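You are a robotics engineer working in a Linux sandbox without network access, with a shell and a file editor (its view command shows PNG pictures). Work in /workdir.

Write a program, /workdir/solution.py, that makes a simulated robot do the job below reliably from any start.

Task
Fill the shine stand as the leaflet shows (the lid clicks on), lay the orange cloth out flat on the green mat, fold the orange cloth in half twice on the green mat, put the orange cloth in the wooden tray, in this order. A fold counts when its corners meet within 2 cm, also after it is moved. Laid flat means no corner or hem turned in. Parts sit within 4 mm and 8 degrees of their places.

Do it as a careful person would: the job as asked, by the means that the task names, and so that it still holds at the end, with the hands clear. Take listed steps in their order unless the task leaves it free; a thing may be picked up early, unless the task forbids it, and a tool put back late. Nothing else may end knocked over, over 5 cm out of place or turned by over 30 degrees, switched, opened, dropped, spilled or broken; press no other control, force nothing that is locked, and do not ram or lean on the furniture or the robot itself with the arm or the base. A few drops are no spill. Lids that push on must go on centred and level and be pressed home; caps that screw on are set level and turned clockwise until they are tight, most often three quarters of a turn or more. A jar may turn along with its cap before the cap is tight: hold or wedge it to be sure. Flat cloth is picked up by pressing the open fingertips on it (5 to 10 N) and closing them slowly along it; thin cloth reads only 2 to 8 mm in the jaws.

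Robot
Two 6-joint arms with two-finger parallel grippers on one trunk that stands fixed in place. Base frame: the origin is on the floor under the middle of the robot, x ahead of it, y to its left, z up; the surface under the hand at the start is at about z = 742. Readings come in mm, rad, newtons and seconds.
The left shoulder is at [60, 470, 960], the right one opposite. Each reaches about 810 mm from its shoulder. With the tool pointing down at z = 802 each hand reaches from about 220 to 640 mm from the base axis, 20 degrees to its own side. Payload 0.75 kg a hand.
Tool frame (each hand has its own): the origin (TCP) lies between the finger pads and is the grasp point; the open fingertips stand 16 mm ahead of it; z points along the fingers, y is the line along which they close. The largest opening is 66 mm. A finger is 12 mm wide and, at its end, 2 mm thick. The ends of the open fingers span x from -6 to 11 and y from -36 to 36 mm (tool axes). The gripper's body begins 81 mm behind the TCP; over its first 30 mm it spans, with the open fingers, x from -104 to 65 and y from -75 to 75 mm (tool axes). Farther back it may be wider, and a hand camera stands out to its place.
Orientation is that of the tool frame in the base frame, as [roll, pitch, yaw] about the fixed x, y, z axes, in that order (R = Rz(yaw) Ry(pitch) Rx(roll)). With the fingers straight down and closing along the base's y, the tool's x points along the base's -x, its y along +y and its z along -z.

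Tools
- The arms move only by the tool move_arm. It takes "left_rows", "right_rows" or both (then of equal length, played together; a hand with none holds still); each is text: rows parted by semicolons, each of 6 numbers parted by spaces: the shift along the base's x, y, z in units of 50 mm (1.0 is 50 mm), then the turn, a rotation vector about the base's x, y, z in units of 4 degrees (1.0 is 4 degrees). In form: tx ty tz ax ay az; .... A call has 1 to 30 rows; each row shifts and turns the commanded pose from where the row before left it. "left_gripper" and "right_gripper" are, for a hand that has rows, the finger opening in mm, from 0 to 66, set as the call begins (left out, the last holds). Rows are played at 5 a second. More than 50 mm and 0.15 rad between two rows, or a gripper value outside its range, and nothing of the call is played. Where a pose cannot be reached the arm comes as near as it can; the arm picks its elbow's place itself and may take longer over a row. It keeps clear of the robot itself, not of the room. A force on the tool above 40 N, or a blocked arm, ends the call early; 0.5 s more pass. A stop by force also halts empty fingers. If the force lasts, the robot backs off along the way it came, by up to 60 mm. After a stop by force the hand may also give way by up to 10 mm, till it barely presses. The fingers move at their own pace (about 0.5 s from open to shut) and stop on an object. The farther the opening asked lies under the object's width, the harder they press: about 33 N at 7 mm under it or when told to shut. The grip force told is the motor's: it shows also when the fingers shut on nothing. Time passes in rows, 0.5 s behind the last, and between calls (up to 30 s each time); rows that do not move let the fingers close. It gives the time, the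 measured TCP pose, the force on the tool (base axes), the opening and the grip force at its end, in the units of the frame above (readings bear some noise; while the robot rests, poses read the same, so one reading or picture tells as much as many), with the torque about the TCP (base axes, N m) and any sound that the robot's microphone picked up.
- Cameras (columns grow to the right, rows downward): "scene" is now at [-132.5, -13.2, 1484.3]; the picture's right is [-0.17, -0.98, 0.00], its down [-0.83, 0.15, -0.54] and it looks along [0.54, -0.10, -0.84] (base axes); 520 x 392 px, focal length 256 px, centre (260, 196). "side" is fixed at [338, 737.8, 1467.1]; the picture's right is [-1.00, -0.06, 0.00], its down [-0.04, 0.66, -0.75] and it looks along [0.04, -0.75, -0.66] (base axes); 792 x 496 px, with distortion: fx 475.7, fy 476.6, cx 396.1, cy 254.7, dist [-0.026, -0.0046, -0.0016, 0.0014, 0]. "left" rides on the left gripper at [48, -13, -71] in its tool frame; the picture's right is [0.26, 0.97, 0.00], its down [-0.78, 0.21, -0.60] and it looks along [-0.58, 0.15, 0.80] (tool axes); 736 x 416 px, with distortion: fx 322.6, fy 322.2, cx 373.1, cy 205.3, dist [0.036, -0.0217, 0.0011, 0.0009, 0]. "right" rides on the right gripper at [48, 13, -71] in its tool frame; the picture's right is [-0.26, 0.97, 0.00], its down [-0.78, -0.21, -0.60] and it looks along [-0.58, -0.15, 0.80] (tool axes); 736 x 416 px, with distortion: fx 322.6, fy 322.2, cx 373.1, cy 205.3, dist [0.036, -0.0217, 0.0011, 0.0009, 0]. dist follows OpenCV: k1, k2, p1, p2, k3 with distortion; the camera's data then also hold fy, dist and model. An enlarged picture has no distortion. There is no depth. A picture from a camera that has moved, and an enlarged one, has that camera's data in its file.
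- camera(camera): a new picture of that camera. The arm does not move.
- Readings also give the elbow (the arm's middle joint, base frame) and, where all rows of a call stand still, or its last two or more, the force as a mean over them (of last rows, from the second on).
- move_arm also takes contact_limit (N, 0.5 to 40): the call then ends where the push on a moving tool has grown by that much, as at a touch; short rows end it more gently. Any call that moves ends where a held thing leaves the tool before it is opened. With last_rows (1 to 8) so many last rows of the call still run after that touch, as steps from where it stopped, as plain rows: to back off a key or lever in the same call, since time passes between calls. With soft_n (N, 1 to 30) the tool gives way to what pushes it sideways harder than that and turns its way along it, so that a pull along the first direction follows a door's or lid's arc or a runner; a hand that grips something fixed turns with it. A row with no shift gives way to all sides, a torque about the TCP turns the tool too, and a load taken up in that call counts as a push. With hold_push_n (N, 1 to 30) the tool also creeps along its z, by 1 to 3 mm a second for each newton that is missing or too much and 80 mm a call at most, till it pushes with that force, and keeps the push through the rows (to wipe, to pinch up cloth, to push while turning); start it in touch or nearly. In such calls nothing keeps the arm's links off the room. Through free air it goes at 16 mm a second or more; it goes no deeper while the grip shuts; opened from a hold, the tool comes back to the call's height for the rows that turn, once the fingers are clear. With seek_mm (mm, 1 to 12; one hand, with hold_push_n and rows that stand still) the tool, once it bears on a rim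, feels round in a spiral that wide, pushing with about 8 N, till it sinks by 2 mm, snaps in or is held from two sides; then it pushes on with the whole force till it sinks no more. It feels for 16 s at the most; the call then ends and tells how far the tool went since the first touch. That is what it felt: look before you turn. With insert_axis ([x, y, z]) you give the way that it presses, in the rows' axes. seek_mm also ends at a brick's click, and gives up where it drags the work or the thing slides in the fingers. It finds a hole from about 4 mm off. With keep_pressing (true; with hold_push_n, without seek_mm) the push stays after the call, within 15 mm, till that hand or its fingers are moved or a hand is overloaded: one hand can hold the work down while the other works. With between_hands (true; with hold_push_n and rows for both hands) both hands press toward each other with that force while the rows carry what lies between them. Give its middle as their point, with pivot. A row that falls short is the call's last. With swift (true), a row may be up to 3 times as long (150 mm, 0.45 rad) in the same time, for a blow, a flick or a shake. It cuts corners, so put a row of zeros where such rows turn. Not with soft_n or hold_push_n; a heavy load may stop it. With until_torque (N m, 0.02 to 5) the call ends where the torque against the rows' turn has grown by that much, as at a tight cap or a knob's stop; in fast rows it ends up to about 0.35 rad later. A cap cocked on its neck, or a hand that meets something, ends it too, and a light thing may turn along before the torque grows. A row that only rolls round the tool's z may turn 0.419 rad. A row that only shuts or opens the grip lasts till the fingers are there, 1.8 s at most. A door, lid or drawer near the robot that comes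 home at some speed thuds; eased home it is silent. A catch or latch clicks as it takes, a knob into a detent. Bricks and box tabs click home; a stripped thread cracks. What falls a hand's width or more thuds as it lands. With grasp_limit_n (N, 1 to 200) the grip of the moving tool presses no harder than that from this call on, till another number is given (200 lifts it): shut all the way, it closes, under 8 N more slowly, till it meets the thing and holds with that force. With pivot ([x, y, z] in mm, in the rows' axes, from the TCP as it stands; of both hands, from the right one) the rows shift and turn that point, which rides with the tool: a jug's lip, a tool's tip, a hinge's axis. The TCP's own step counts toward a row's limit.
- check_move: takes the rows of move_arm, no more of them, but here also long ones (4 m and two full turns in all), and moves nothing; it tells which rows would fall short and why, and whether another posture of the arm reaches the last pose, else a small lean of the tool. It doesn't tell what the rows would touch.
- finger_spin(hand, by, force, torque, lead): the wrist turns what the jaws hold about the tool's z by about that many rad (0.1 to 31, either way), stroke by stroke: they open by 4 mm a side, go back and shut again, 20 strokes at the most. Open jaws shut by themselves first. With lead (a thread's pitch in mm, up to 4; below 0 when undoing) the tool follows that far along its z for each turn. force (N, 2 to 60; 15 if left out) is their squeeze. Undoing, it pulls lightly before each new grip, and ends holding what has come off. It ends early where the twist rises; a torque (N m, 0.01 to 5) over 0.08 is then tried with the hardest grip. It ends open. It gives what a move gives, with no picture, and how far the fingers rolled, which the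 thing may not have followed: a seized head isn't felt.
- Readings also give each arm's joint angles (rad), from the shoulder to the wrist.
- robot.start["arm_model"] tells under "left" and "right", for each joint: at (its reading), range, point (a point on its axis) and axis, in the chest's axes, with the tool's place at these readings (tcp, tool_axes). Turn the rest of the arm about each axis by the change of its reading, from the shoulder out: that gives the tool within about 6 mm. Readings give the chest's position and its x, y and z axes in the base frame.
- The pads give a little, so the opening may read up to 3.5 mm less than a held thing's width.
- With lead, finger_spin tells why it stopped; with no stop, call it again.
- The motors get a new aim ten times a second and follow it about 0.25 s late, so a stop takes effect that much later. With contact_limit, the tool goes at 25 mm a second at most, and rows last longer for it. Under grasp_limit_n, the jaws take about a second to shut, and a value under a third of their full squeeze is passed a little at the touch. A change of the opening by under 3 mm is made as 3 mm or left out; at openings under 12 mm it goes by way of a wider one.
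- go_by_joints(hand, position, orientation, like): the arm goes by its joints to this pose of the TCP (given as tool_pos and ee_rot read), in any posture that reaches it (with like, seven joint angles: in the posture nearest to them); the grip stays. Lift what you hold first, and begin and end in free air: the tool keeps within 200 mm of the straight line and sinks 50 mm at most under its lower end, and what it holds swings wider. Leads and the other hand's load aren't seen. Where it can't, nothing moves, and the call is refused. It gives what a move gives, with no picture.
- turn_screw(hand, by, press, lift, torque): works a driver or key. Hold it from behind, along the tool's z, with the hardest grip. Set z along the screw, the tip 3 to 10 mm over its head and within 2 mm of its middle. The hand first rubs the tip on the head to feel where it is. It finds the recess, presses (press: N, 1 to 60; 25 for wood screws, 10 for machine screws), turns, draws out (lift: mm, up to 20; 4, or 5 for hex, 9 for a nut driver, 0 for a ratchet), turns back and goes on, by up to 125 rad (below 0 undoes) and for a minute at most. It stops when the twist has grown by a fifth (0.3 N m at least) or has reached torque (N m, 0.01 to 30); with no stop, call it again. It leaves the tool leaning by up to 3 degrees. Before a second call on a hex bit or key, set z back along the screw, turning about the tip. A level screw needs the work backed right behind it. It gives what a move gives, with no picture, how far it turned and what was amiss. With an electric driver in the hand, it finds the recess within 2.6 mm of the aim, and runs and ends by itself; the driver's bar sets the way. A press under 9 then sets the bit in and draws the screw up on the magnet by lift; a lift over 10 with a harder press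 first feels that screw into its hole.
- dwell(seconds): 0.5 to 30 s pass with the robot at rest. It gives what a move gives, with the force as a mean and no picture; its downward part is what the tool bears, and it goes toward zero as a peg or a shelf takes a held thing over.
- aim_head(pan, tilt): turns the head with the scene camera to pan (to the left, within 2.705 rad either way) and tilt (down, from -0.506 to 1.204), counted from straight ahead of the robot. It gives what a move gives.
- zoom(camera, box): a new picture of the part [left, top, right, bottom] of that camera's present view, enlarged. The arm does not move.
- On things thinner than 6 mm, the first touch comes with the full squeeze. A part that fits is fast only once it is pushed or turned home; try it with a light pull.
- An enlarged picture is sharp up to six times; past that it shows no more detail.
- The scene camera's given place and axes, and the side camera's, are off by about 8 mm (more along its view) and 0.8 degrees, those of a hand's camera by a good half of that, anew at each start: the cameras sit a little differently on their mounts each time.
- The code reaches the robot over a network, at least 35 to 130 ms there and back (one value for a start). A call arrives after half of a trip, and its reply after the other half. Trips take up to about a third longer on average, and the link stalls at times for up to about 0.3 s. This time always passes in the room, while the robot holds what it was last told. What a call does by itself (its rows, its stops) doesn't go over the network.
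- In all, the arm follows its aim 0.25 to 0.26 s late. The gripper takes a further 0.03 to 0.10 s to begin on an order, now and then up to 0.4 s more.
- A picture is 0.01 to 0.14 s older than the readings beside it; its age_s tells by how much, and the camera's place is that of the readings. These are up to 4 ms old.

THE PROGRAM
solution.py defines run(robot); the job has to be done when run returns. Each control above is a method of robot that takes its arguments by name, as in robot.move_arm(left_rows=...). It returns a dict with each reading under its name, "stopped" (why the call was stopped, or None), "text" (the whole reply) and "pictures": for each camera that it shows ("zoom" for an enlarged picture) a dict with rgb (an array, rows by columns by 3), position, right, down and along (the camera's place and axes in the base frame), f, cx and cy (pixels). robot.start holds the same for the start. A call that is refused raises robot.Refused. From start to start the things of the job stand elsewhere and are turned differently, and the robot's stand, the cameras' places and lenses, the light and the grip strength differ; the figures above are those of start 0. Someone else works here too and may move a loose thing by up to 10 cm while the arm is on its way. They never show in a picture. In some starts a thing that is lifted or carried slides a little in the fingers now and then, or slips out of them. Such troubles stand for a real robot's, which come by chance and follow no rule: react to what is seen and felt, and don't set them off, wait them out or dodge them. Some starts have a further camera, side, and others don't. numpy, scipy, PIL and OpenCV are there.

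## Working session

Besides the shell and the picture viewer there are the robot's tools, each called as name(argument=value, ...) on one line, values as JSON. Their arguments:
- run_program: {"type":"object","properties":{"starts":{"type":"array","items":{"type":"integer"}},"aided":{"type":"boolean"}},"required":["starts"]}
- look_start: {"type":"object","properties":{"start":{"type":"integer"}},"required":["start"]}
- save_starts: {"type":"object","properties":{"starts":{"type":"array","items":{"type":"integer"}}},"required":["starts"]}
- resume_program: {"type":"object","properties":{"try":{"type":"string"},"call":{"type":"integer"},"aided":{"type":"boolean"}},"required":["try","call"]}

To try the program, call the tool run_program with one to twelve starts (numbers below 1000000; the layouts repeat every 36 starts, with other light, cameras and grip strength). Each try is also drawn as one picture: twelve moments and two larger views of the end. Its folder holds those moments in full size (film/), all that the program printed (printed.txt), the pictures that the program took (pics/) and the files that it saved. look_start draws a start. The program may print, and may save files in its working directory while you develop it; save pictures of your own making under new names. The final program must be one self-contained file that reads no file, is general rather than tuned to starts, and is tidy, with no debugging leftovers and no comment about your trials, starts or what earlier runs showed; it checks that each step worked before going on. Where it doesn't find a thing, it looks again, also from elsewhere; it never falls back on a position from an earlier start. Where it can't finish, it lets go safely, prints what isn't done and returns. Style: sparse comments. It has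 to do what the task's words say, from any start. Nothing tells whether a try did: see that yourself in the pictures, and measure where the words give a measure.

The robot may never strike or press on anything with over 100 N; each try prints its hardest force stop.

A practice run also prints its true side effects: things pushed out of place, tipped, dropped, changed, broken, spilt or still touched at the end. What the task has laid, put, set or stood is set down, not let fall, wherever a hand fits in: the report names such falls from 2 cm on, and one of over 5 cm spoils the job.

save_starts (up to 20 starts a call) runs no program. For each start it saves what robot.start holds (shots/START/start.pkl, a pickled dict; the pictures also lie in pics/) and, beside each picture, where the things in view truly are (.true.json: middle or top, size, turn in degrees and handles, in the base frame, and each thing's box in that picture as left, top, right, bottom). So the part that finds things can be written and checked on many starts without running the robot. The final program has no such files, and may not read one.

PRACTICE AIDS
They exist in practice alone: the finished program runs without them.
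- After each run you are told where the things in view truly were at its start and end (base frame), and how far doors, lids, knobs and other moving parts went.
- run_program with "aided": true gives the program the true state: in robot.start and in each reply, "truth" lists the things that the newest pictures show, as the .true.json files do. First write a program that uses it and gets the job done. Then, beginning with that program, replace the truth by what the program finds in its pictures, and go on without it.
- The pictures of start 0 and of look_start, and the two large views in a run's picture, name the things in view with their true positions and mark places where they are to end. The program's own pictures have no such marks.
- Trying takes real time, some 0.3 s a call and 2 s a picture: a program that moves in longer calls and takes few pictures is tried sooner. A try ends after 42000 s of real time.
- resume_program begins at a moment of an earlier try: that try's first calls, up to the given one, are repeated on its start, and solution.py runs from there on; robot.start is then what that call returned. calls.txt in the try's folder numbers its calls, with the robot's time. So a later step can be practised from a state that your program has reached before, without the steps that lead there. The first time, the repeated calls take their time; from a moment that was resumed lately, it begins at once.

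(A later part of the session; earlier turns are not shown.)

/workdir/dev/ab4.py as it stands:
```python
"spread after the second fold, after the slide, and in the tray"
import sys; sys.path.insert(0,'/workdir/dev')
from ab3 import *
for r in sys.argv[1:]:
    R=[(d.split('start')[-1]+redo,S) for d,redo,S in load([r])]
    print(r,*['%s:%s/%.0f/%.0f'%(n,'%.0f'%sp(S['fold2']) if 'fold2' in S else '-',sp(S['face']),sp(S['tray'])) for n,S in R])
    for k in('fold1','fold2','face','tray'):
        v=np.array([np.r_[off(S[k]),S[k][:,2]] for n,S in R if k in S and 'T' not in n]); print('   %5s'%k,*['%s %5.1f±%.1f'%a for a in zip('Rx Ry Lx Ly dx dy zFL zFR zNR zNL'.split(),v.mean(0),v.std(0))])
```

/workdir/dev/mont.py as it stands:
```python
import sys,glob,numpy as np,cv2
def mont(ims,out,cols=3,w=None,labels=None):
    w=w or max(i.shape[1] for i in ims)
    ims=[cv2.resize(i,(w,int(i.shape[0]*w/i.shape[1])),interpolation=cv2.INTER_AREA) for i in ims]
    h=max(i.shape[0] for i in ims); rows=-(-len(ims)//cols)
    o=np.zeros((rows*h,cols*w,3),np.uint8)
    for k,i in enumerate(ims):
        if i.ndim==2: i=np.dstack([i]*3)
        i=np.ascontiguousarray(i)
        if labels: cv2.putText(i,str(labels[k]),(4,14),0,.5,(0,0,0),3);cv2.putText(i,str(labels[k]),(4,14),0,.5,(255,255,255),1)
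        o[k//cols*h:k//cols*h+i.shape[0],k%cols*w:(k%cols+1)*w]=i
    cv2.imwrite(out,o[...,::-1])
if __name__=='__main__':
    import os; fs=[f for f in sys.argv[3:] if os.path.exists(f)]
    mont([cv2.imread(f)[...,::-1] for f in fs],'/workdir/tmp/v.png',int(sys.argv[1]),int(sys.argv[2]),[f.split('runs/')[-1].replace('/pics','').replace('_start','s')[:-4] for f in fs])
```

run_program(starts=[3,13,14,8,12,5,16,7,1,15,0,9], aided=true)

```text
start 3: the program ran to its end; ended at 386 s after 234 calls; force stops 0; side effects: none; picture: runs/085_start3/film.png
truly, at the start (base frame, mm): small wax tin middle [305.0, 183.0, 754.0], turned 148.0 degrees; white lotion bottle middle [502.0, 366.0, 775.0], turned 154.0 degrees; red shine brush middle [406.0, 233.0, 755.0], turned -81.0 degrees; dauber middle [405.0, 330.0, 797.0], turned -90.0 degrees; blue tin lid middle [332.0, 305.0, 745.0], turned -2.0 degrees; orange cloth middle [461.0, -102.0, 753.0], its own corners [[550.0, -2.0, 744.0], [613.0, -147.0, 743.0], [410.0, -242.0, 743.0], [287.0, -8.0, 743.0]], 52% lying open; green mat top [495.0, -100.0, 742.0], turned -90.0 degrees; wooden tray top [465.0, -450.0, 745.0], turned -90.0 degrees; steel shank middle [355.0, 450.0, 762.0], turned 0.0 degrees; cork filler middle [460.0, 450.0, 762.0], turned 0.0 degrees; pale heel lift middle [355.0, 541.0, 763.0], turned -90.0 degrees; dark heel lift middle [460.0, 541.0, 763.0], turned -90.0 degrees
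truly, at the end (base frame, mm): small wax tin middle [305.0, 183.0, 754.0], turned 148.0 degrees; white lotion bottle middle [502.0, 366.0, 775.0], turned 154.0 degrees; red shine brush middle [406.0, 233.0, 755.0], turned -81.0 degrees; blue tin lid middle [332.0, 305.0, 745.0], turned -2.0 degrees; orange cloth middle [456.0, -443.0, 751.0], its own corners [[544.0, -369.0, 754.0], [551.0, -394.0, 746.0], [542.0, -380.0, 746.0], [538.0, -380.0, 755.0]], 26% lying open; green mat top [495.0, -100.0, 742.0], turned -90.0 degrees; wooden tray top [465.0, -450.0, 745.0], turned -90.0 degrees; steel shank middle [355.0, 450.0, 762.0], turned 0.0 degrees; cork filler middle [460.0, 450.0, 762.0], turned 0.0 degrees; wooden tray middle [465.0, -450.0, 753.0], turned -90.0 degrees
Laying the cloth out again: forced

start 13: the program ran to its end; ended at 380 s after 230 calls; force stops 0; side effects: none; picture: runs/085_start13/film.png
truly, at the start (base frame, mm): small wax tin middle [331.0, 129.0, 754.0], turned -23.0 degrees; white lotion bottle middle [351.0, 288.0, 775.0], turned -96.0 degrees; red shine brush middle [439.0, 118.0, 755.0], turned 20.0 degrees; dauber middle [455.0, 280.0, 797.0], turned -90.0 degrees; blue tin lid middle [340.0, 217.0, 745.0], turned -145.0 degrees; orange cloth middle [578.0, -201.0, 753.0], its own corners [[678.0, -114.0, 744.0], [723.0, -265.0, 743.0], [512.0, -332.0, 743.0], [418.0, -89.0, 743.0]], 52% lying open; green mat top [545.0, -150.0, 742.0], turned -90.0 degrees; wooden tray top [515.0, -500.0, 745.0], turned -90.0 degrees; steel shank middle [405.0, 400.0, 762.0], turned 0.0 degrees; cork filler middle [510.0, 400.0, 762.0], turned 0.0 degrees; pale heel lift middle [405.0, 491.0, 763.0], turned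 -90.0 degrees
truly, at the end (base frame, mm): small wax tin middle [331.0, 129.0, 754.0], turned -23.0 degrees; white lotion bottle middle [351.0, 288.0, 775.0], turned -96.0 degrees; red shine brush middle [439.0, 118.0, 755.0], turned 20.0 degrees; dauber middle [455.0, 280.0, 797.0], turned -90.0 degrees; blue tin lid middle [340.0, 217.0, 745.0], turned -145.0 degrees; orange cloth middle [508.0, -495.0, 751.0], its own corners [[602.0, -423.0, 752.0], [602.0, -445.0, 746.0], [584.0, -427.0, 746.0], [586.0, -423.0, 750.0]], 27% lying open; green mat top [545.0, -150.0, 742.0], turned -90.0 degrees; wooden tray top [515.0, -500.0, 745.0], turned -90.0 degrees; cork filler middle [510.0, 400.0, 762.0], turned 0.0 degrees; wooden tray middle [515.0, -500.0, 753.0], turned -90.0 degrees; steel toe plate middle [616.0, 488.0, 761.0], turned -90.0 degrees
Laying the cloth out again: forced

start 14: the program ran to its end; ended at 185 s after 121 calls; force stops 0; side effects: none; picture: runs/085_start14/film.png
truly, at the start (base frame, mm): small wax tin middle [255.0, 252.0, 754.0], turned 127.0 degrees; white lotion bottle middle [319.0, 380.0, 775.0], turned 158.0 degrees; red shine brush middle [340.0, 201.0, 755.0], turned -108.0 degrees; dauber middle [355.0, 330.0, 797.0], turned -90.0 degrees; blue tin lid middle [245.0, 359.0, 745.0], turned -142.0 degrees; orange cloth middle [498.0, -142.0, 753.0], its own corners [[602.0, -55.0, 744.0], [644.0, -208.0, 743.0], [432.0, -278.0, 743.0], [331.0, -29.0, 743.0]], 53% lying open; green mat top [445.0, -100.0, 742.0], turned -90.0 degrees; wooden tray top [415.0, -450.0, 745.0], turned -90.0 degrees; cork filler middle [410.0, 450.0, 762.0], turned 0.0 degrees; steel shank middle [305.0, 450.0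, 762.0], turned 0.0 degrees; dark heel lift middle [410.0, 541.0, 763.0], turned -90.0 degrees; pale heel lift middle [305.0, 541.0, 763.0], turned -90.0 degrees; steel toe plate middle [516.0, 538.0, 761.0], turned -90.0 degrees
truly, at the end (base frame, mm): small wax tin middle [255.0, 252.0, 754.0], turned 127.0 degrees; white lotion bottle middle [319.0, 380.0, 775.0], turned 158.0 degrees; red shine brush middle [340.0, 201.0, 755.0], turned -108.0 degrees; dauber middle [355.0, 330.0, 797.0], turned -90.0 degrees; blue tin lid middle [245.0, 359.0, 745.0], turned -142.0 degrees; orange cloth middle [347.0, -65.0, 750.0], its own corners [[377.0, -115.0, 743.0], [548.0, -49.0, 743.0], [255.0, -238.0, 743.0], [294.0, -62.0, 743.0]], 57% lying open; green mat top [445.0, -100.0, 742.0], turned -90.0 degrees; wooden tray top [415.0, -450.0, 745.0], turned -90.0 degrees
Laying the cloth out again: forced
Laying the cloth out again: the cloth does not lie flat
Trying again: no two corners of the cloth are in sight
Trying again: no two corners of the cloth are in sight
Trying again: no two corners of the cloth are in sight
Laying the cloth out again: no two corners of the cloth are in sight
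Trying again: no two corners of the cloth are in sight
Trying again: no two corners of the cloth are in sight
Trying again: no two corners of the cloth are in sight
Laying the cloth out again: no two corners of the cloth are in sight
Trying again: no two corners of the cloth are in sight
Trying again: no two corners of the cloth are in sight
Trying again: no two corners of the cloth are in sight
Laying the cloth out again: no two corners of the cloth are in sight

start 8: the program ran to its end; ended at 394 s after 238 calls; force stops 0; side effects: none; picture: runs/085_start8/film.png
truly, at the start (base frame, mm): small wax tin middle [295.0, 96.0, 754.0], turned 152.0 degrees; white lotion bottle middle [288.0, 283.0, 775.0], turned -95.0 degrees; red shine brush middle [386.0, 135.0, 755.0], turned 112.0 degrees; dauber middle [405.0, 230.0, 797.0], turned -90.0 degrees; blue tin lid middle [295.0, 210.0, 745.0], turned -87.0 degrees; orange cloth middle [543.0, -167.0, 753.0], its own corners [[643.0, -81.0, 744.0], [688.0, -232.0, 743.0], [471.0, -297.0, 743.0], [381.0, -54.0, 743.0]], 52% lying open; green mat top [495.0, -200.0, 742.0], turned -90.0 degrees; wooden tray top [465.0, -550.0, 745.0], turned -90.0 degrees; steel shank middle [355.0, 350.0, 762.0], turned 0.0 degrees; cork filler middle [460.0, 350.0, 762.0], turned 0.0 degrees; pale heel lift middle [355.0, 441.0, 763.0], turned -90.0 degrees
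truly, at the end (base frame, mm): small wax tin middle [295.0, 96.0, 754.0], turned 152.0 degrees; white lotion bottle middle [288.0, 283.0, 775.0], turned -95.0 degrees; red shine brush middle [386.0, 135.0, 755.0], turned 112.0 degrees; dauber middle [405.0, 230.0, 797.0], turned -90.0 degrees; blue tin lid middle [295.0, 210.0, 745.0], turned -87.0 degrees; orange cloth middle [459.0, -540.0, 750.0], its own corners [[547.0, -459.0, 749.0], [549.0, -488.0, 746.0], [534.0, -468.0, 746.0], [547.0, -475.0, 752.0]], 27% lying open; green mat top [495.0, -200.0, 742.0], turned -90.0 degrees; wooden tray top [465.0, -550.0, 745.0], turned -90.0 degrees; pale heel lift middle [355.0, 441.0, 763.0], turned -90.0 degrees; steel shank middle [355.0, 350.0, 762.0], turned 0.0 degrees; dark heel lift middle [460.0, 441.0, 763.0], turned -90.0 degrees; cork filler middle [460.0, 350.0, 762.0], turned 0.0 degrees; wooden tray middle [465.0, -550.0, 753.0], turned -90.0 degrees; steel toe plate middle [566.0, 438.0, 761.0], turned -90.0 degrees
Laying the cloth out again: forced

start 12: the program ran to its end; ended at 262 s after 172 calls; force stops 0; side effects: none; picture: runs/085_start12/film.png
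truly, at the start (base frame, mm): small wax tin middle [349.0, 92.0, 754.0], turned -71.0 degrees; white lotion bottle middle [372.0, 274.0, 775.0], turned 178.0 degrees; red shine brush middle [445.0, 120.0, 755.0], turned -109.0 degrees; dauber middle [455.0, 230.0, 797.0], turned -90.0 degrees; blue tin lid middle [451.0, 293.0, 745.0], turned 69.0 degrees; orange cloth middle [505.0, -187.0, 753.0], its own corners [[593.0, -87.0, 744.0], [657.0, -232.0, 743.0], [455.0, -328.0, 743.0], [330.0, -96.0, 743.0]], 52% lying open; green mat top [545.0, -200.0, 742.0], turned -90.0 degrees; wooden tray top [515.0, -550.0, 745.0], turned -90.0 degrees; wooden tray middle [515.0, -550.0, 753.0], turned -90.0 degrees; steel shank middle [405.0, 350.0, 762.0], turned 0.0 degrees
truly, at the end (base frame, mm): small wax tin middle [349.0, 92.0, 754.0], turned -71.0 degrees; white lotion bottle middle [372.0, 274.0, 775.0], turned 178.0 degrees; red shine brush middle [445.0, 120.0, 755.0], turned -109.0 degrees; dauber middle [455.0, 230.0, 797.0], turned -90.0 degrees; blue tin lid middle [451.0, 293.0, 745.0], turned 69.0 degrees; orange cloth middle [510.0, -537.0, 750.0], its own corners [[601.0, -467.0, 755.0], [595.0, -470.0, 746.0], [601.0, -473.0, 746.0], [589.0, -471.0, 752.0]], 26% lying open; green mat top [545.0, -200.0, 742.0], turned -90.0 degrees; wooden tray top [515.0, -550.0, 745.0], turned -90.0 degrees; pale heel lift middle [405.0, 441.0, 763.0], turned -90.0 degrees; dark heel lift middle [405.0, 536.0, 763.0], turned -90.0 degrees; steel shank middle [405.0, 350.0, 762.0], turned 0.0 degrees; dark heel lift middle [510.0, 441.0, 763.0], turned -90.0 degrees; pale heel lift middle [510.0, 536.0, 763.0], turned -90.0 degrees; wooden tray middle [515.0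, -550.0, 753.0], turned -90.0 degrees; cork filler middle [510.0, 350.0, 762.0], turned 0.0 degrees; steel toe plate middle [616.0, 438.0, 761.0], turned -90.0 degrees

start 5: the program ran to its end; ended at 253 s after 169 calls; force stops 0; side effects: none; picture: runs/085_start5/film.png
truly, at the start (base frame, mm): small wax tin middle [346.0, 110.0, 754.0], turned 154.0 degrees; white lotion bottle middle [350.0, 237.0, 775.0], turned -147.0 degrees; red shine brush middle [446.0, 107.0, 756.0], turned 115.0 degrees; dauber middle [455.0, 280.0, 797.0], turned -90.0 degrees; blue tin lid middle [590.0, 302.0, 745.0], turned -35.0 degrees; orange cloth middle [527.0, -128.0, 753.0], its own corners [[588.0, -11.0, 744.0], [685.0, -136.0, 743.0], [512.0, -275.0, 743.0], [336.0, -83.0, 743.0]], 51% lying open; green mat top [545.0, -150.0, 742.0], turned -90.0 degrees; wooden tray top [515.0, -500.0, 745.0], turned -90.0 degrees; steel shank middle [405.0, 400.0, 762.0], turned 0.0 degrees; cork filler middle [510.0, 400.0, 762.0], turned 0.0 degrees; pale heel lift middle [405.0, 491.0, 763.0], turned -90.0 degrees
truly, at the end (base frame, mm): small wax tin middle [346.0, 110.0, 754.0], turned 154.0 degrees; white lotion bottle middle [350.0, 237.0, 775.0], turned -147.0 degrees; red shine brush middle [446.0, 108.0, 756.0], turned 115.0 degrees; dauber middle [455.0, 280.0, 797.0], turned -90.0 degrees; blue tin lid middle [590.0, 302.0, 745.0], turned -35.0 degrees; orange cloth middle [508.0, -490.0, 751.0], its own corners [[596.0, -418.0, 752.0], [585.0, -419.0, 746.0], [596.0, -422.0, 746.0], [588.0, -421.0, 750.0]], 25% lying open; green mat top [545.0, -150.0, 742.0], turned -90.0 degrees; wooden tray top [515.0, -500.0, 745.0],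 turned -90.0 degrees; pale heel lift middle [405.0, 491.0, 763.0], turned -90.0 degrees; steel shank middle [405.0, 400.0, 762.0], turned 0.0 degrees; dark heel lift middle [405.0, 586.0, 763.0], turned -90.0 degrees; dark heel lift middle [510.0, 491.0, 763.0], turned -90.0 degrees; cork filler middle [510.0, 400.0, 762.0], turned 0.0 degrees; pale heel lift middle [510.0, 586.0, 763.0], turned -90.0 degrees; wooden tray middle [515.0, -500.0, 753.0], turned -90.0 degrees; steel toe plate middle [616.0, 488.0, 761.0], turned -90.0 degrees

start 16: the program ran to its end; ended at 256 s after 167 calls; force stops 0; side effects: none; picture: runs/085_start16/film.png
truly, at the start (base frame, mm): small wax tin middle [370.0, 123.0, 754.0], turned -35.0 degrees; white lotion bottle middle [333.0, 210.0, 775.0], turned 98.0 degrees; red shine brush middle [458.0, 164.0, 755.0], turned -83.0 degrees; dauber middle [455.0, 280.0, 797.0], turned -90.0 degrees; blue tin lid middle [340.0, 331.0, 745.0], turned -174.0 degrees; orange cloth middle [585.0, -178.0, 753.0], its own corners [[694.0, -101.0, 744.0], [722.0, -257.0, 743.0], [508.0, -303.0, 743.0], [433.0, -51.0, 743.0]], 52% lying open; green mat top [545.0, -150.0, 742.0], turned -90.0 degrees; wooden tray top [515.0, -500.0, 745.0], turned -90.0 degrees; steel shank middle [405.0, 400.0, 762.0], turned 0.0 degrees; cork filler middle [510.0, 400.0, 762.0], turned 0.0 degrees
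truly, at the end (base frame, mm): small wax tin middle [370.0, 123.0, 754.0], turned -35.0 degrees; white lotion bottle middle [333.0, 210.0, 775.0], turned 98.0 degrees; red shine brush middle [458.0, 164.0, 755.0], turned -83.0 degrees; dauber middle [455.0, 280.0, 797.0], turned -90.0 degrees; blue tin lid middle [340.0, 331.0, 745.0], turned -174.0 degrees; orange cloth middle [510.0, -492.0, 750.0], its own corners [[595.0, -413.0, 754.0], [591.0, -420.0, 746.0], [596.0, -419.0, 747.0], [581.0, -416.0, 751.0]], 27% lying open; green mat top [545.0, -150.0, 742.0], turned -90.0 degrees; wooden tray top [515.0, -500.0, 745.0], turned -90.0 degrees; pale heel lift middle [405.0, 491.0, 763.0], turned -90.0 degrees; dark heel lift middle [405.0, 586.0, 763.0], turned -90.0 degrees; dark heel lift middle [510.0, 491.0, 763.0], turned -90.0 degrees; cork filler middle [510.0, 400.0, 762.0], turned 0.0 degrees; pale heel lift middle [510.0, 586.0, 763.0], turned -90.0 degrees; wooden tray middle [515.0, -500.0, 753.0], turned -90.0 degrees; steel toe plate middle [616.0, 488.0, 761.0], turned -90.0 degrees; ribbed top piece middle [615.0, 586.0, 763.0], turned -90.0 degrees

start 7: the program ran to its end; ended at 264 s after 171 calls; force stops 0; side effects: none; picture: runs/085_start7/film.png
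truly, at the start (base frame, mm): small wax tin middle [250.0, 124.0, 754.0], turned -81.0 degrees; white lotion bottle middle [274.0, 306.0, 775.0], turned 52.0 degrees; red shine brush middle [348.0, 125.0, 755.0], turned 99.0 degrees; dauber middle [355.0, 280.0, 797.0], turned -90.0 degrees; blue tin lid middle [246.0, 223.0, 745.0], turned 100.0 degrees; orange cloth middle [448.0, -109.0, 753.0], its own corners [[516.0, 4.0, 744.0], [603.0, -128.0, 743.0], [424.0, -259.0, 743.0], [261.0, -54.0, 743.0]], 51% lying open; green mat top [445.0, -150.0, 742.0], turned -90.0 degrees; wooden tray top [415.0, -500.0, 745.0], turned -90.0 degrees; cork filler middle [410.0, 400.0, 762.0], turned 0.0 degrees; steel shank middle [305.0, 400.0, 762.0], turned 0.0 degrees; dark heel lift middle [410.0, 491.0, 763.0], turned -90.0 degrees; pale heel lift middle [305.0, 491.0, 763.0], turned -90.0 degrees; steel toe plate middle [516.0, 488.0, 761.0], turned -90.0 degrees; pale heel lift middle [410.0, 586.0, 763.0], turned -90.0 degrees; dark heel lift middle [305.0, 586.0, 763.0], turned -90.0 degrees
truly, at the end (base frame, mm): white lotion bottle middle [274.0, 306.0, 775.0], turned 52.0 degrees; blue tin lid middle [246.0, 223.0, 745.0], turned 100.0 degrees; orange cloth middle [412.0, -488.0, 750.0], its own corners [[498.0, -410.0, 753.0], [495.0, -418.0, 746.0], [499.0, -420.0, 746.0], [489.0, -415.0, 751.0]], 26% lying open; green mat top [445.0, -150.0, 742.0], turned -90.0 degrees; wooden tray top [415.0, -500.0, 745.0], turned -90.0 degrees; steel shank middle [305.0, 400.0, 762.0], turned 0.0 degrees; dark heel lift middle [410.0, 491.0, 763.0], turned -90.0 degrees; wooden tray middle [415.0, -500.0, 753.0], turned -90.0 degrees; steel toe plate middle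 [516.0, 488.0, 761.0], turned -90.0 degrees

start 1: the program ran to its end; ended at 244 s after 163 calls; force stops 0; side effects: none; picture: runs/085_start1/film.png
truly, at the start (base frame, mm): small wax tin middle [241.0, 160.0, 754.0], turned 138.0 degrees; white lotion bottle middle [260.0, 334.0, 775.0], turned 57.0 degrees; red shine brush middle [347.0, 161.0, 756.0], turned 128.0 degrees; dauber middle [355.0, 330.0, 797.0], turned -90.0 degrees; blue tin lid middle [252.0, 263.0, 745.0], turned 96.0 degrees; orange cloth middle [457.0, -59.0, 753.0], its own corners [[545.0, 43.0, 744.0], [607.0, -102.0, 743.0], [417.0, -199.0, 743.0], [280.0, 29.0, 743.0]], 52% lying open; green mat top [445.0, -100.0, 742.0], turned -90.0 degrees; wooden tray top [415.0, -450.0, 745.0], turned -90.0 degrees; cork filler middle [410.0, 450.0, 762.0], turned 0.0 degrees; steel shank middle [305.0, 450.0, 762.0], turned 0.0 degrees; dark heel lift middle [410.0, 541.0, 763.0], turned -90.0 degrees; steel toe plate middle [516.0, 538.0, 761.0], turned -90.0 degrees; pale heel lift middle [305.0, 541.0, 763.0], turned -90.0 degrees; pale heel lift middle [410.0, 636.0, 763.0], turned -90.0 degrees; ribbed top piece middle [515.0, 636.0, 763.0], turned -90.0 degrees; dark heel lift middle [305.0, 636.0, 763.0], turned -90.0 degrees
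truly, at the end (base frame, mm): small wax tin middle [241.0, 160.0, 754.0], turned 138.0 degrees; white lotion bottle middle [260.0, 334.0, 775.0], turned 57.0 degrees; red shine brush middle [347.0, 161.0, 756.0], turned 128.0 degrees; dauber middle [355.0, 330.0, 797.0], turned -90.0 degrees; blue tin lid middle [252.0, 263.0, 745.0], turned 96.0 degrees; orange cloth middle [409.0, -446.0, 750.0], its own corners [[495.0, -369.0, 756.0], [494.0, -375.0, 746.0], [496.0, -376.0, 746.0], [485.0, -376.0, 752.0]], 26% lying open; green mat top [445.0, -100.0, 742.0], turned -90.0 degrees; wooden tray top [415.0, -450.0, 745.0], turned -90.0 degrees; steel shank middle [305.0, 450.0, 762.0], turned 0.0 degrees; pale heel lift middle [305.0, 541.0, 763.0], turned -90.0 degrees; cork filler middle [410.0, 450.0, 762.0], turned 0.0 degrees; dark heel lift middle [410.0, 541.0, 763.0], turned -90.0 degrees; wooden tray middle [415.0, -450.0, 753.0], turned -90.0 degrees; dark heel lift middle [305.0, 636.0, 763.0], turned -90.0 degrees; pale heel lift middle [410.0, 636.0, 763.0], turned -90.0 degrees; steel toe plate middle [516.0, 538.0, 761.0], turned -90.0 degrees

start 15: the program ran to its end; ended at 253 s after 173 calls; force stops 0; side effects: none; picture: runs/085_start15/film.png
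truly, at the start (base frame, mm): small wax tin middle [305.0, 127.0, 754.0], turned -74.0 degrees; white lotion bottle middle [270.0, 372.0, 775.0], turned -58.0 degrees; red shine brush middle [381.0, 187.0, 755.0], turned 92.0 degrees; dauber middle [405.0, 280.0, 797.0], turned -90.0 degrees; blue tin lid middle [257.0, 281.0, 745.0], turned 35.0 degrees; orange cloth middle [462.0, -176.0, 753.0], its own corners [[552.0, -78.0, 743.0], [613.0, -224.0, 743.0], [409.0, -318.0, 743.0], [289.0, -78.0, 743.0]], 53% lying open; green mat top [495.0, -150.0, 742.0], turned -90.0 degrees; wooden tray top [465.0, -500.0, 745.0], turned -90.0 degrees; steel shank middle [355.0, 400.0, 762.0], turned 0.0 degrees; cork filler middle [460.0, 400.0, 762.0], turned 0.0 degrees; pale heel lift middle [355.0, 491.0, 763.0], turned -90.0 degrees; dark heel lift middle [460.0, 491.0, 763.0], turned -90.0 degrees; steel toe plate middle [566.0, 488.0, 761.0], turned -90.0 degrees
truly, at the end (base frame, mm): small wax tin middle [305.0, 127.0, 754.0], turned -74.0 degrees; white lotion bottle middle [270.0, 372.0, 775.0], turned -58.0 degrees; red shine brush middle [381.0, 187.0, 755.0], turned 92.0 degrees; dauber middle [405.0, 280.0, 797.0], turned -90.0 degrees; blue tin lid middle [257.0, 281.0, 745.0], turned 35.0 degrees; orange cloth middle [462.0, -499.0, 750.0], its own corners [[551.0, -425.0, 754.0], [549.0, -432.0, 746.0], [552.0, -432.0, 747.0], [543.0, -432.0, 751.0]], 26% lying open; green mat top [495.0, -150.0, 742.0], turned -90.0 degrees; wooden tray top [465.0, -500.0, 745.0], turned -90.0 degrees; pale heel lift middle [355.0, 491.0, 763.0], turned -90.0 degrees; steel shank middle [355.0, 400.0, 762.0], turned 0.0 degrees; dark heel lift middle [355.0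, 586.0, 763.0], turned -90.0 degrees; dark heel lift middle [460.0, 491.0, 763.0], turned -90.0 degrees; cork filler middle [460.0, 400.0, 762.0], turned 0.0 degrees; wooden tray middle [465.0, -500.0, 753.0], turned -90.0 degrees; pale heel lift middle [460.0, 586.0, 763.0], turned -90.0 degrees; steel toe plate middle [566.0, 488.0, 761.0], turned -90.0 degrees

start 0: the program ran to its end; ended at 260 s after 174 calls; force stops 0; side effects: none; picture: runs/085_start0/film.png
truly, at the start (base frame, mm): small wax tin middle [300.0, 303.0, 754.0], turned -103.0 degrees; white lotion bottle middle [324.0, 372.0, 775.0], turned -62.0 degrees; red shine brush middle [318.0, 179.0, 755.0], turned 57.0 degrees; dauber middle [405.0, 330.0, 797.0], turned -90.0 degrees; blue tin lid middle [480.0, 353.0, 745.0], turned -23.0 degrees; orange cloth middle [514.0, -100.0, 753.0], its own corners [[633.0, -42.0, 745.0], [636.0, -200.0, 743.0], [414.0, -211.0, 743.0], [396.0, 55.0, 743.0]], 52% lying open; green mat top [495.0, -100.0, 742.0], turned -90.0 degrees; wooden tray top [465.0, -450.0, 745.0], turned -90.0 degrees; steel shank middle [355.0, 450.0, 762.0], turned 0.0 degrees
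truly, at the end (base frame, mm): small wax tin middle [300.0, 303.0, 754.0], turned -103.0 degrees; white lotion bottle middle [324.0, 372.0, 775.0], turned -62.0 degrees; red shine brush middle [318.0, 179.0, 755.0], turned 57.0 degrees; dauber middle [405.0, 330.0, 797.0], turned -90.0 degrees; blue tin lid middle [480.0, 353.0, 745.0], turned -23.0 degrees; orange cloth middle [463.0, -445.0, 750.0], its own corners [[549.0, -369.0, 750.0], [547.0, -375.0, 746.0], [550.0, -377.0, 747.0], [542.0, -378.0, 749.0]], 26% lying open; green mat top [495.0, -100.0, 742.0], turned -90.0 degrees; wooden tray top [465.0, -450.0, 745.0], turned -90.0 degrees; steel shank middle [355.0, 450.0, 762.0], turned 0.0 degrees; cork filler middle [460.0, 450.0, 762.0], turned 0.0 degrees; wooden tray middle [465.0, -450.0, 753.0], turned -90.0 degrees

start 9: the program ran to its end; ended at 261 s after 175 calls; force stops 0; side effects: none; picture: runs/085_start9/film.png
truly, at the start (base frame, mm): small wax tin middle [344.0, 170.0, 754.0], turned -172.0 degrees; white lotion bottle middle [506.0, 380.0, 775.0], turned -176.0 degrees; red shine brush middle [409.0, 196.0, 755.0], turned -93.0 degrees; dauber middle [405.0, 330.0, 797.0], turned -90.0 degrees; blue tin lid middle [342.0, 270.0, 745.0], turned 82.0 degrees; orange cloth middle [488.0, -37.0, 753.0], its own corners [[560.0, 77.0, 744.0], [645.0, -59.0, 743.0], [465.0, -181.0, 743.0], [301.0, 25.0, 743.0]], 52% lying open; green mat top [495.0, -100.0, 742.0], turned -90.0 degrees; wooden tray top [465.0, -450.0, 745.0], turned -90.0 degrees; steel shank middle [355.0, 450.0, 762.0], turned 0.0 degrees; wooden tray middle [465.0, -450.0, 753.0], turned -90.0 degrees; cork filler middle [460.0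, 450.0, 762.0], turned 0.0 degrees
truly, at the end (base frame, mm): small wax tin middle [344.0, 170.0, 754.0], turned -172.0 degrees; white lotion bottle middle [506.0, 380.0, 775.0], turned -176.0 degrees; red shine brush middle [409.0, 196.0, 755.0], turned -93.0 degrees; orange cloth middle [459.0, -446.0, 750.0], its own corners [[548.0, -374.0, 752.0], [547.0, -377.0, 746.0], [549.0, -380.0, 746.0], [534.0, -377.0, 750.0]], 26% lying open; green mat top [495.0, -100.0, 742.0], turned -90.0 degrees; wooden tray top [465.0, -450.0, 745.0], turned -90.0 degrees; steel shank middle [355.0, 450.0, 762.0], turned 0.0 degrees; cork filler middle [460.0, 450.0, 762.0], turned 0.0 degrees; wooden tray middle [465.0, -450.0, 753.0], turned -90.0 degrees; steel toe plate middle [566.0, 538.0, 761.0], turned -90.0 degrees
```

```bash
cd /workdir && python3 dev/ab3.py 085; python3 dev/ab4.py 085; grep -H -E "^(gaps|SAY|TROUBLE|STOPPED|REFUSED)|out of reach" runs/085_*/log.txt | sed 's/runs.085_start//; s/.log.txt//' | cut -c1-150
```

```text
                         F1 Rx  Ry  Lx  Ly | tray Rx  Ry  Lx  Ly  dx  dy | z | end
495,-100 085_start0        11   7   9   5  |      -2  -3  -9   7   2   3  |  8  4  5  7  | 11
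445,-100 085_start1        11   4  10   5  |      -1  -2  -7  10   3   5  | 14  4  4 10  | 13
545,-200 085_start12       11  -2   6   4  |      -3  -6  -4  12   2   3  | 13  4  4 10  | 14
545,-150 085_start13    T  16  10  12  -5  |      18  18   0  16  13  -1  | 10  4  4  8  | 27
495,-150 085_start15       11   3  10  -1  |       0  -3  -7   8   3   3  | 12  4  5  9  | 11
545,-150 085_start16        7  -2   5   9  |       1  -5  -3  14   5   5  | 12  4  5  9  | 16
495,-100 085_start3     T  15   4   8  -7  |      14   9 -11   6  12   5  | 12  4  4 13  | 27
545,-150 085_start5         6  -4   4   3  |      -3 -11  -3   8   1  -1  | 10  4  4  8  | 13
445,-150 085_start7        11   3  10   2  |      -2  -4  -5   9   6   3  | 11  4  4  9  | 12
495,-200 085_start8     T  20   8  14  -6  |      20  15 -16   0  11  -5  |  7  4  4 10  | 29
495,-100 085_start9         7   2   4   7  |      -3  -2  -3  14   3   7  | 10  4  4  8  | 16
085 0:18/19/11 1:18/17/13 12:15/15/14 13T:28/29/27 15:19/19/11 16:15/15/16 3T:19/18/27 5:15/14/13 7:17/17/12 8T:27/26/29 9:16/17/16
   fold1 Rx   9.4±2.1 Ry   1.4±3.5 Lx   7.2±2.6 Ly   4.2±2.9 dx -294.9±1.0 dy  -3.1±5.1 zFL   1.0±0.0 zFR   1.0±0.0 zNR   1.6±0.7 zNL   3.0±0.5
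   fold2 Rx   7.1±2.7 Ry  -4.6±3.1 Lx  -8.5±4.3 Ly   6.5±3.4 dx   1.9±1.9 dy   4.7±1.9 zFL  12.4±1.2 zFR   1.0±0.0 zNR   1.2±0.4 zNL   9.6±1.9
    face Rx   7.6±2.1 Ry  -3.9±3.2 Lx -10.4±3.7 Ly   5.4±3.8 dx   2.1±1.8 dy   5.1±2.2 zFL  10.6±1.8 zFR   1.0±0.0 zNR   1.2±0.4 zNL   8.4±1.5
    tray Rx  -1.6±1.4 Ry  -4.5±2.8 Lx  -5.1±2.1 Ly  10.2±2.6 dx   3.4±1.6 dy   3.6±2.3 zFL  11.2±1.8 zFR   4.0±0.0 zNR   4.4±0.5 zNL   8.8±1.0
0:gaps 1 [[-4,0],[10,-15]]
1:gaps 1 [[-5,2],[2,-14]]
12:gaps 1 [[-6,1],[-1,-15]]
13:gaps 1 [[-6,1],[4,-13]]
13:SAY turn forced
13:gaps -1 [[4,12],[1,0]]
14:gaps 1 [[-6,0],[-1,-14]]
14:SAY turn forced
14:SAY flatten the cloth does not lie flat
14:SAY turn_over no two corners of the cloth are in sight
14:SAY turn_over no two corners of the cloth are in sight
14:SAY turn_over no two corners of the cloth are in sight
14:SAY turn_over no two corners of the cloth are in sight
14:SAY spread no two corners of the cloth are in sight
14:SAY spread no two corners of the cloth are in sight
14:SAY spread no two corners of the cloth are in sight
14:SAY spread no two corners of the cloth are in sight
14:SAY turn_over no two corners of the cloth are in sight
14:SAY turn_over no two corners of the cloth are in sight
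14:SAY turn_over no two corners of the cloth are in sight
14:SAY turn_over no two corners of the cloth are in sight
14:TROUBLE the cloth could not be folded neatly
15:gaps 1 [[-2,2],[4,-17]]
16:gaps 1 [[-7,1],[-3,-9]]
3:gaps 1 [[-3,0],[4,-15]]
3:SAY turn forced
3:gaps -1 [[4,9],[0,0]]
5:gaps 1 [[-3,2],[-7,-9]]
7:gaps 1 [[-3,0],[6,-16]]
8:gaps 1 [[-5,1],[1,-13]]
8:SAY turn forced
8:gaps -1 [[6,13],[6,0]]
9:gaps 1 [[-7,0],[1,-12]]
```

```bash
cd /workdir && grep -E "^(NOTE|is_flat|RESULT|SAY|shut|lift)" runs/085_start14/log.txt | head -22 | cut -c1-170; python3 dev/mont.py 4 400 runs/085_start{14,3,13,8}/v_{turn_over,flat0,flat}.png runs/085_start{3,13,8}/v_fold1.png runs/085_start13/v_tray.png
```

```text
shut 16 l 5.1 3.5 -0.8 F0 2 13 o2.3 r 0.5 -0.0 -1.0 F1 1 8 o2.3
lift 17 l 4.7 1.4 0.6 F1 -2 -3 o2.1 r 0.7 -0.4 0.6 F1 -1 -3 o2.3
NOTE flat0 FL,FR,NR,NL [[167,148,2],[166,-143,1],[-181,-156,1],[-186,139,1]] seen 
RESULT flat 0.98 [291,347,295,353]
is_flat [300,354,290,351] [1,1,2,2] [86,89,93,80] 0 1.01
NOTE flat FL,FR,NR,NL [[167,147,2],[166,-143,1],[-189,-157,1],[-186,141,1]] seen 
RESULT flat 0.99 [290,355,298,353]
is_flat [300,354,290,351] [1,1,2,2] [86,89,93,80] 0 1.01
shut 43 l -0.1 -0.2 -1.0 F1 0 9 o2.3 r -1.8 -1.0 -0.4 F1 -1 9 o2.3
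lift 44 l -1.4 1.3 -2.8 F0 0 -3 o2.1 r 0.2 1.5 -0.0 F0 -1 -3 o2.1
NOTE lay1 FL,FR,NR,NL [[-52,160,1],[-57,-130,1],[182,-148,150],[183,148,145]] seen [[-53,160],[-58,-130]]
NOTE fold1 FL,FR,NR,NL [[-149,206,1],[-147,-85,1],[-147,-97,1],[-145,201,3]] seen 
RESULT f1 xy 12 3d 12 [[3, -5, 2], [0, -11, 0]]
SAY turn forced
shut 65 l 0.7 0.8 -0.8 F-1 1 8 o2.9 r -2.0 1.8 -0.7 F1 0 11 o3.9
lift 66 l 2.4 -2.7 -0.5 F0 0 -4 o2.6 r 0.1 4.4 2.0 F0 1 -1 o3.4
NOTE turn_over FL,FR,NR,NL [[-50,20,1],[-39,-82,1],[-26,-97,1],[-28,189,1]] seen 
shut 83 l 0.4 0.6 1.7 F-1 1 12 o3.1 r 2.6 -1.9 -0.2 F4 2 10 o2.1
lift 84 l -1.3 -1.2 -0.4 F1 -1 -3 o3.1 r 1.8 2.0 -0.5 F1 0 -2 o2.1
NOTE flat0 FL,FR,NR,NL [[-68,-15,1],[103,51,1],[-190,-138,1],[-151,38,1]] seen 
RESULT flat 0.57 [183,349,180,98]
SAY flatten the cloth does not lie flat
```

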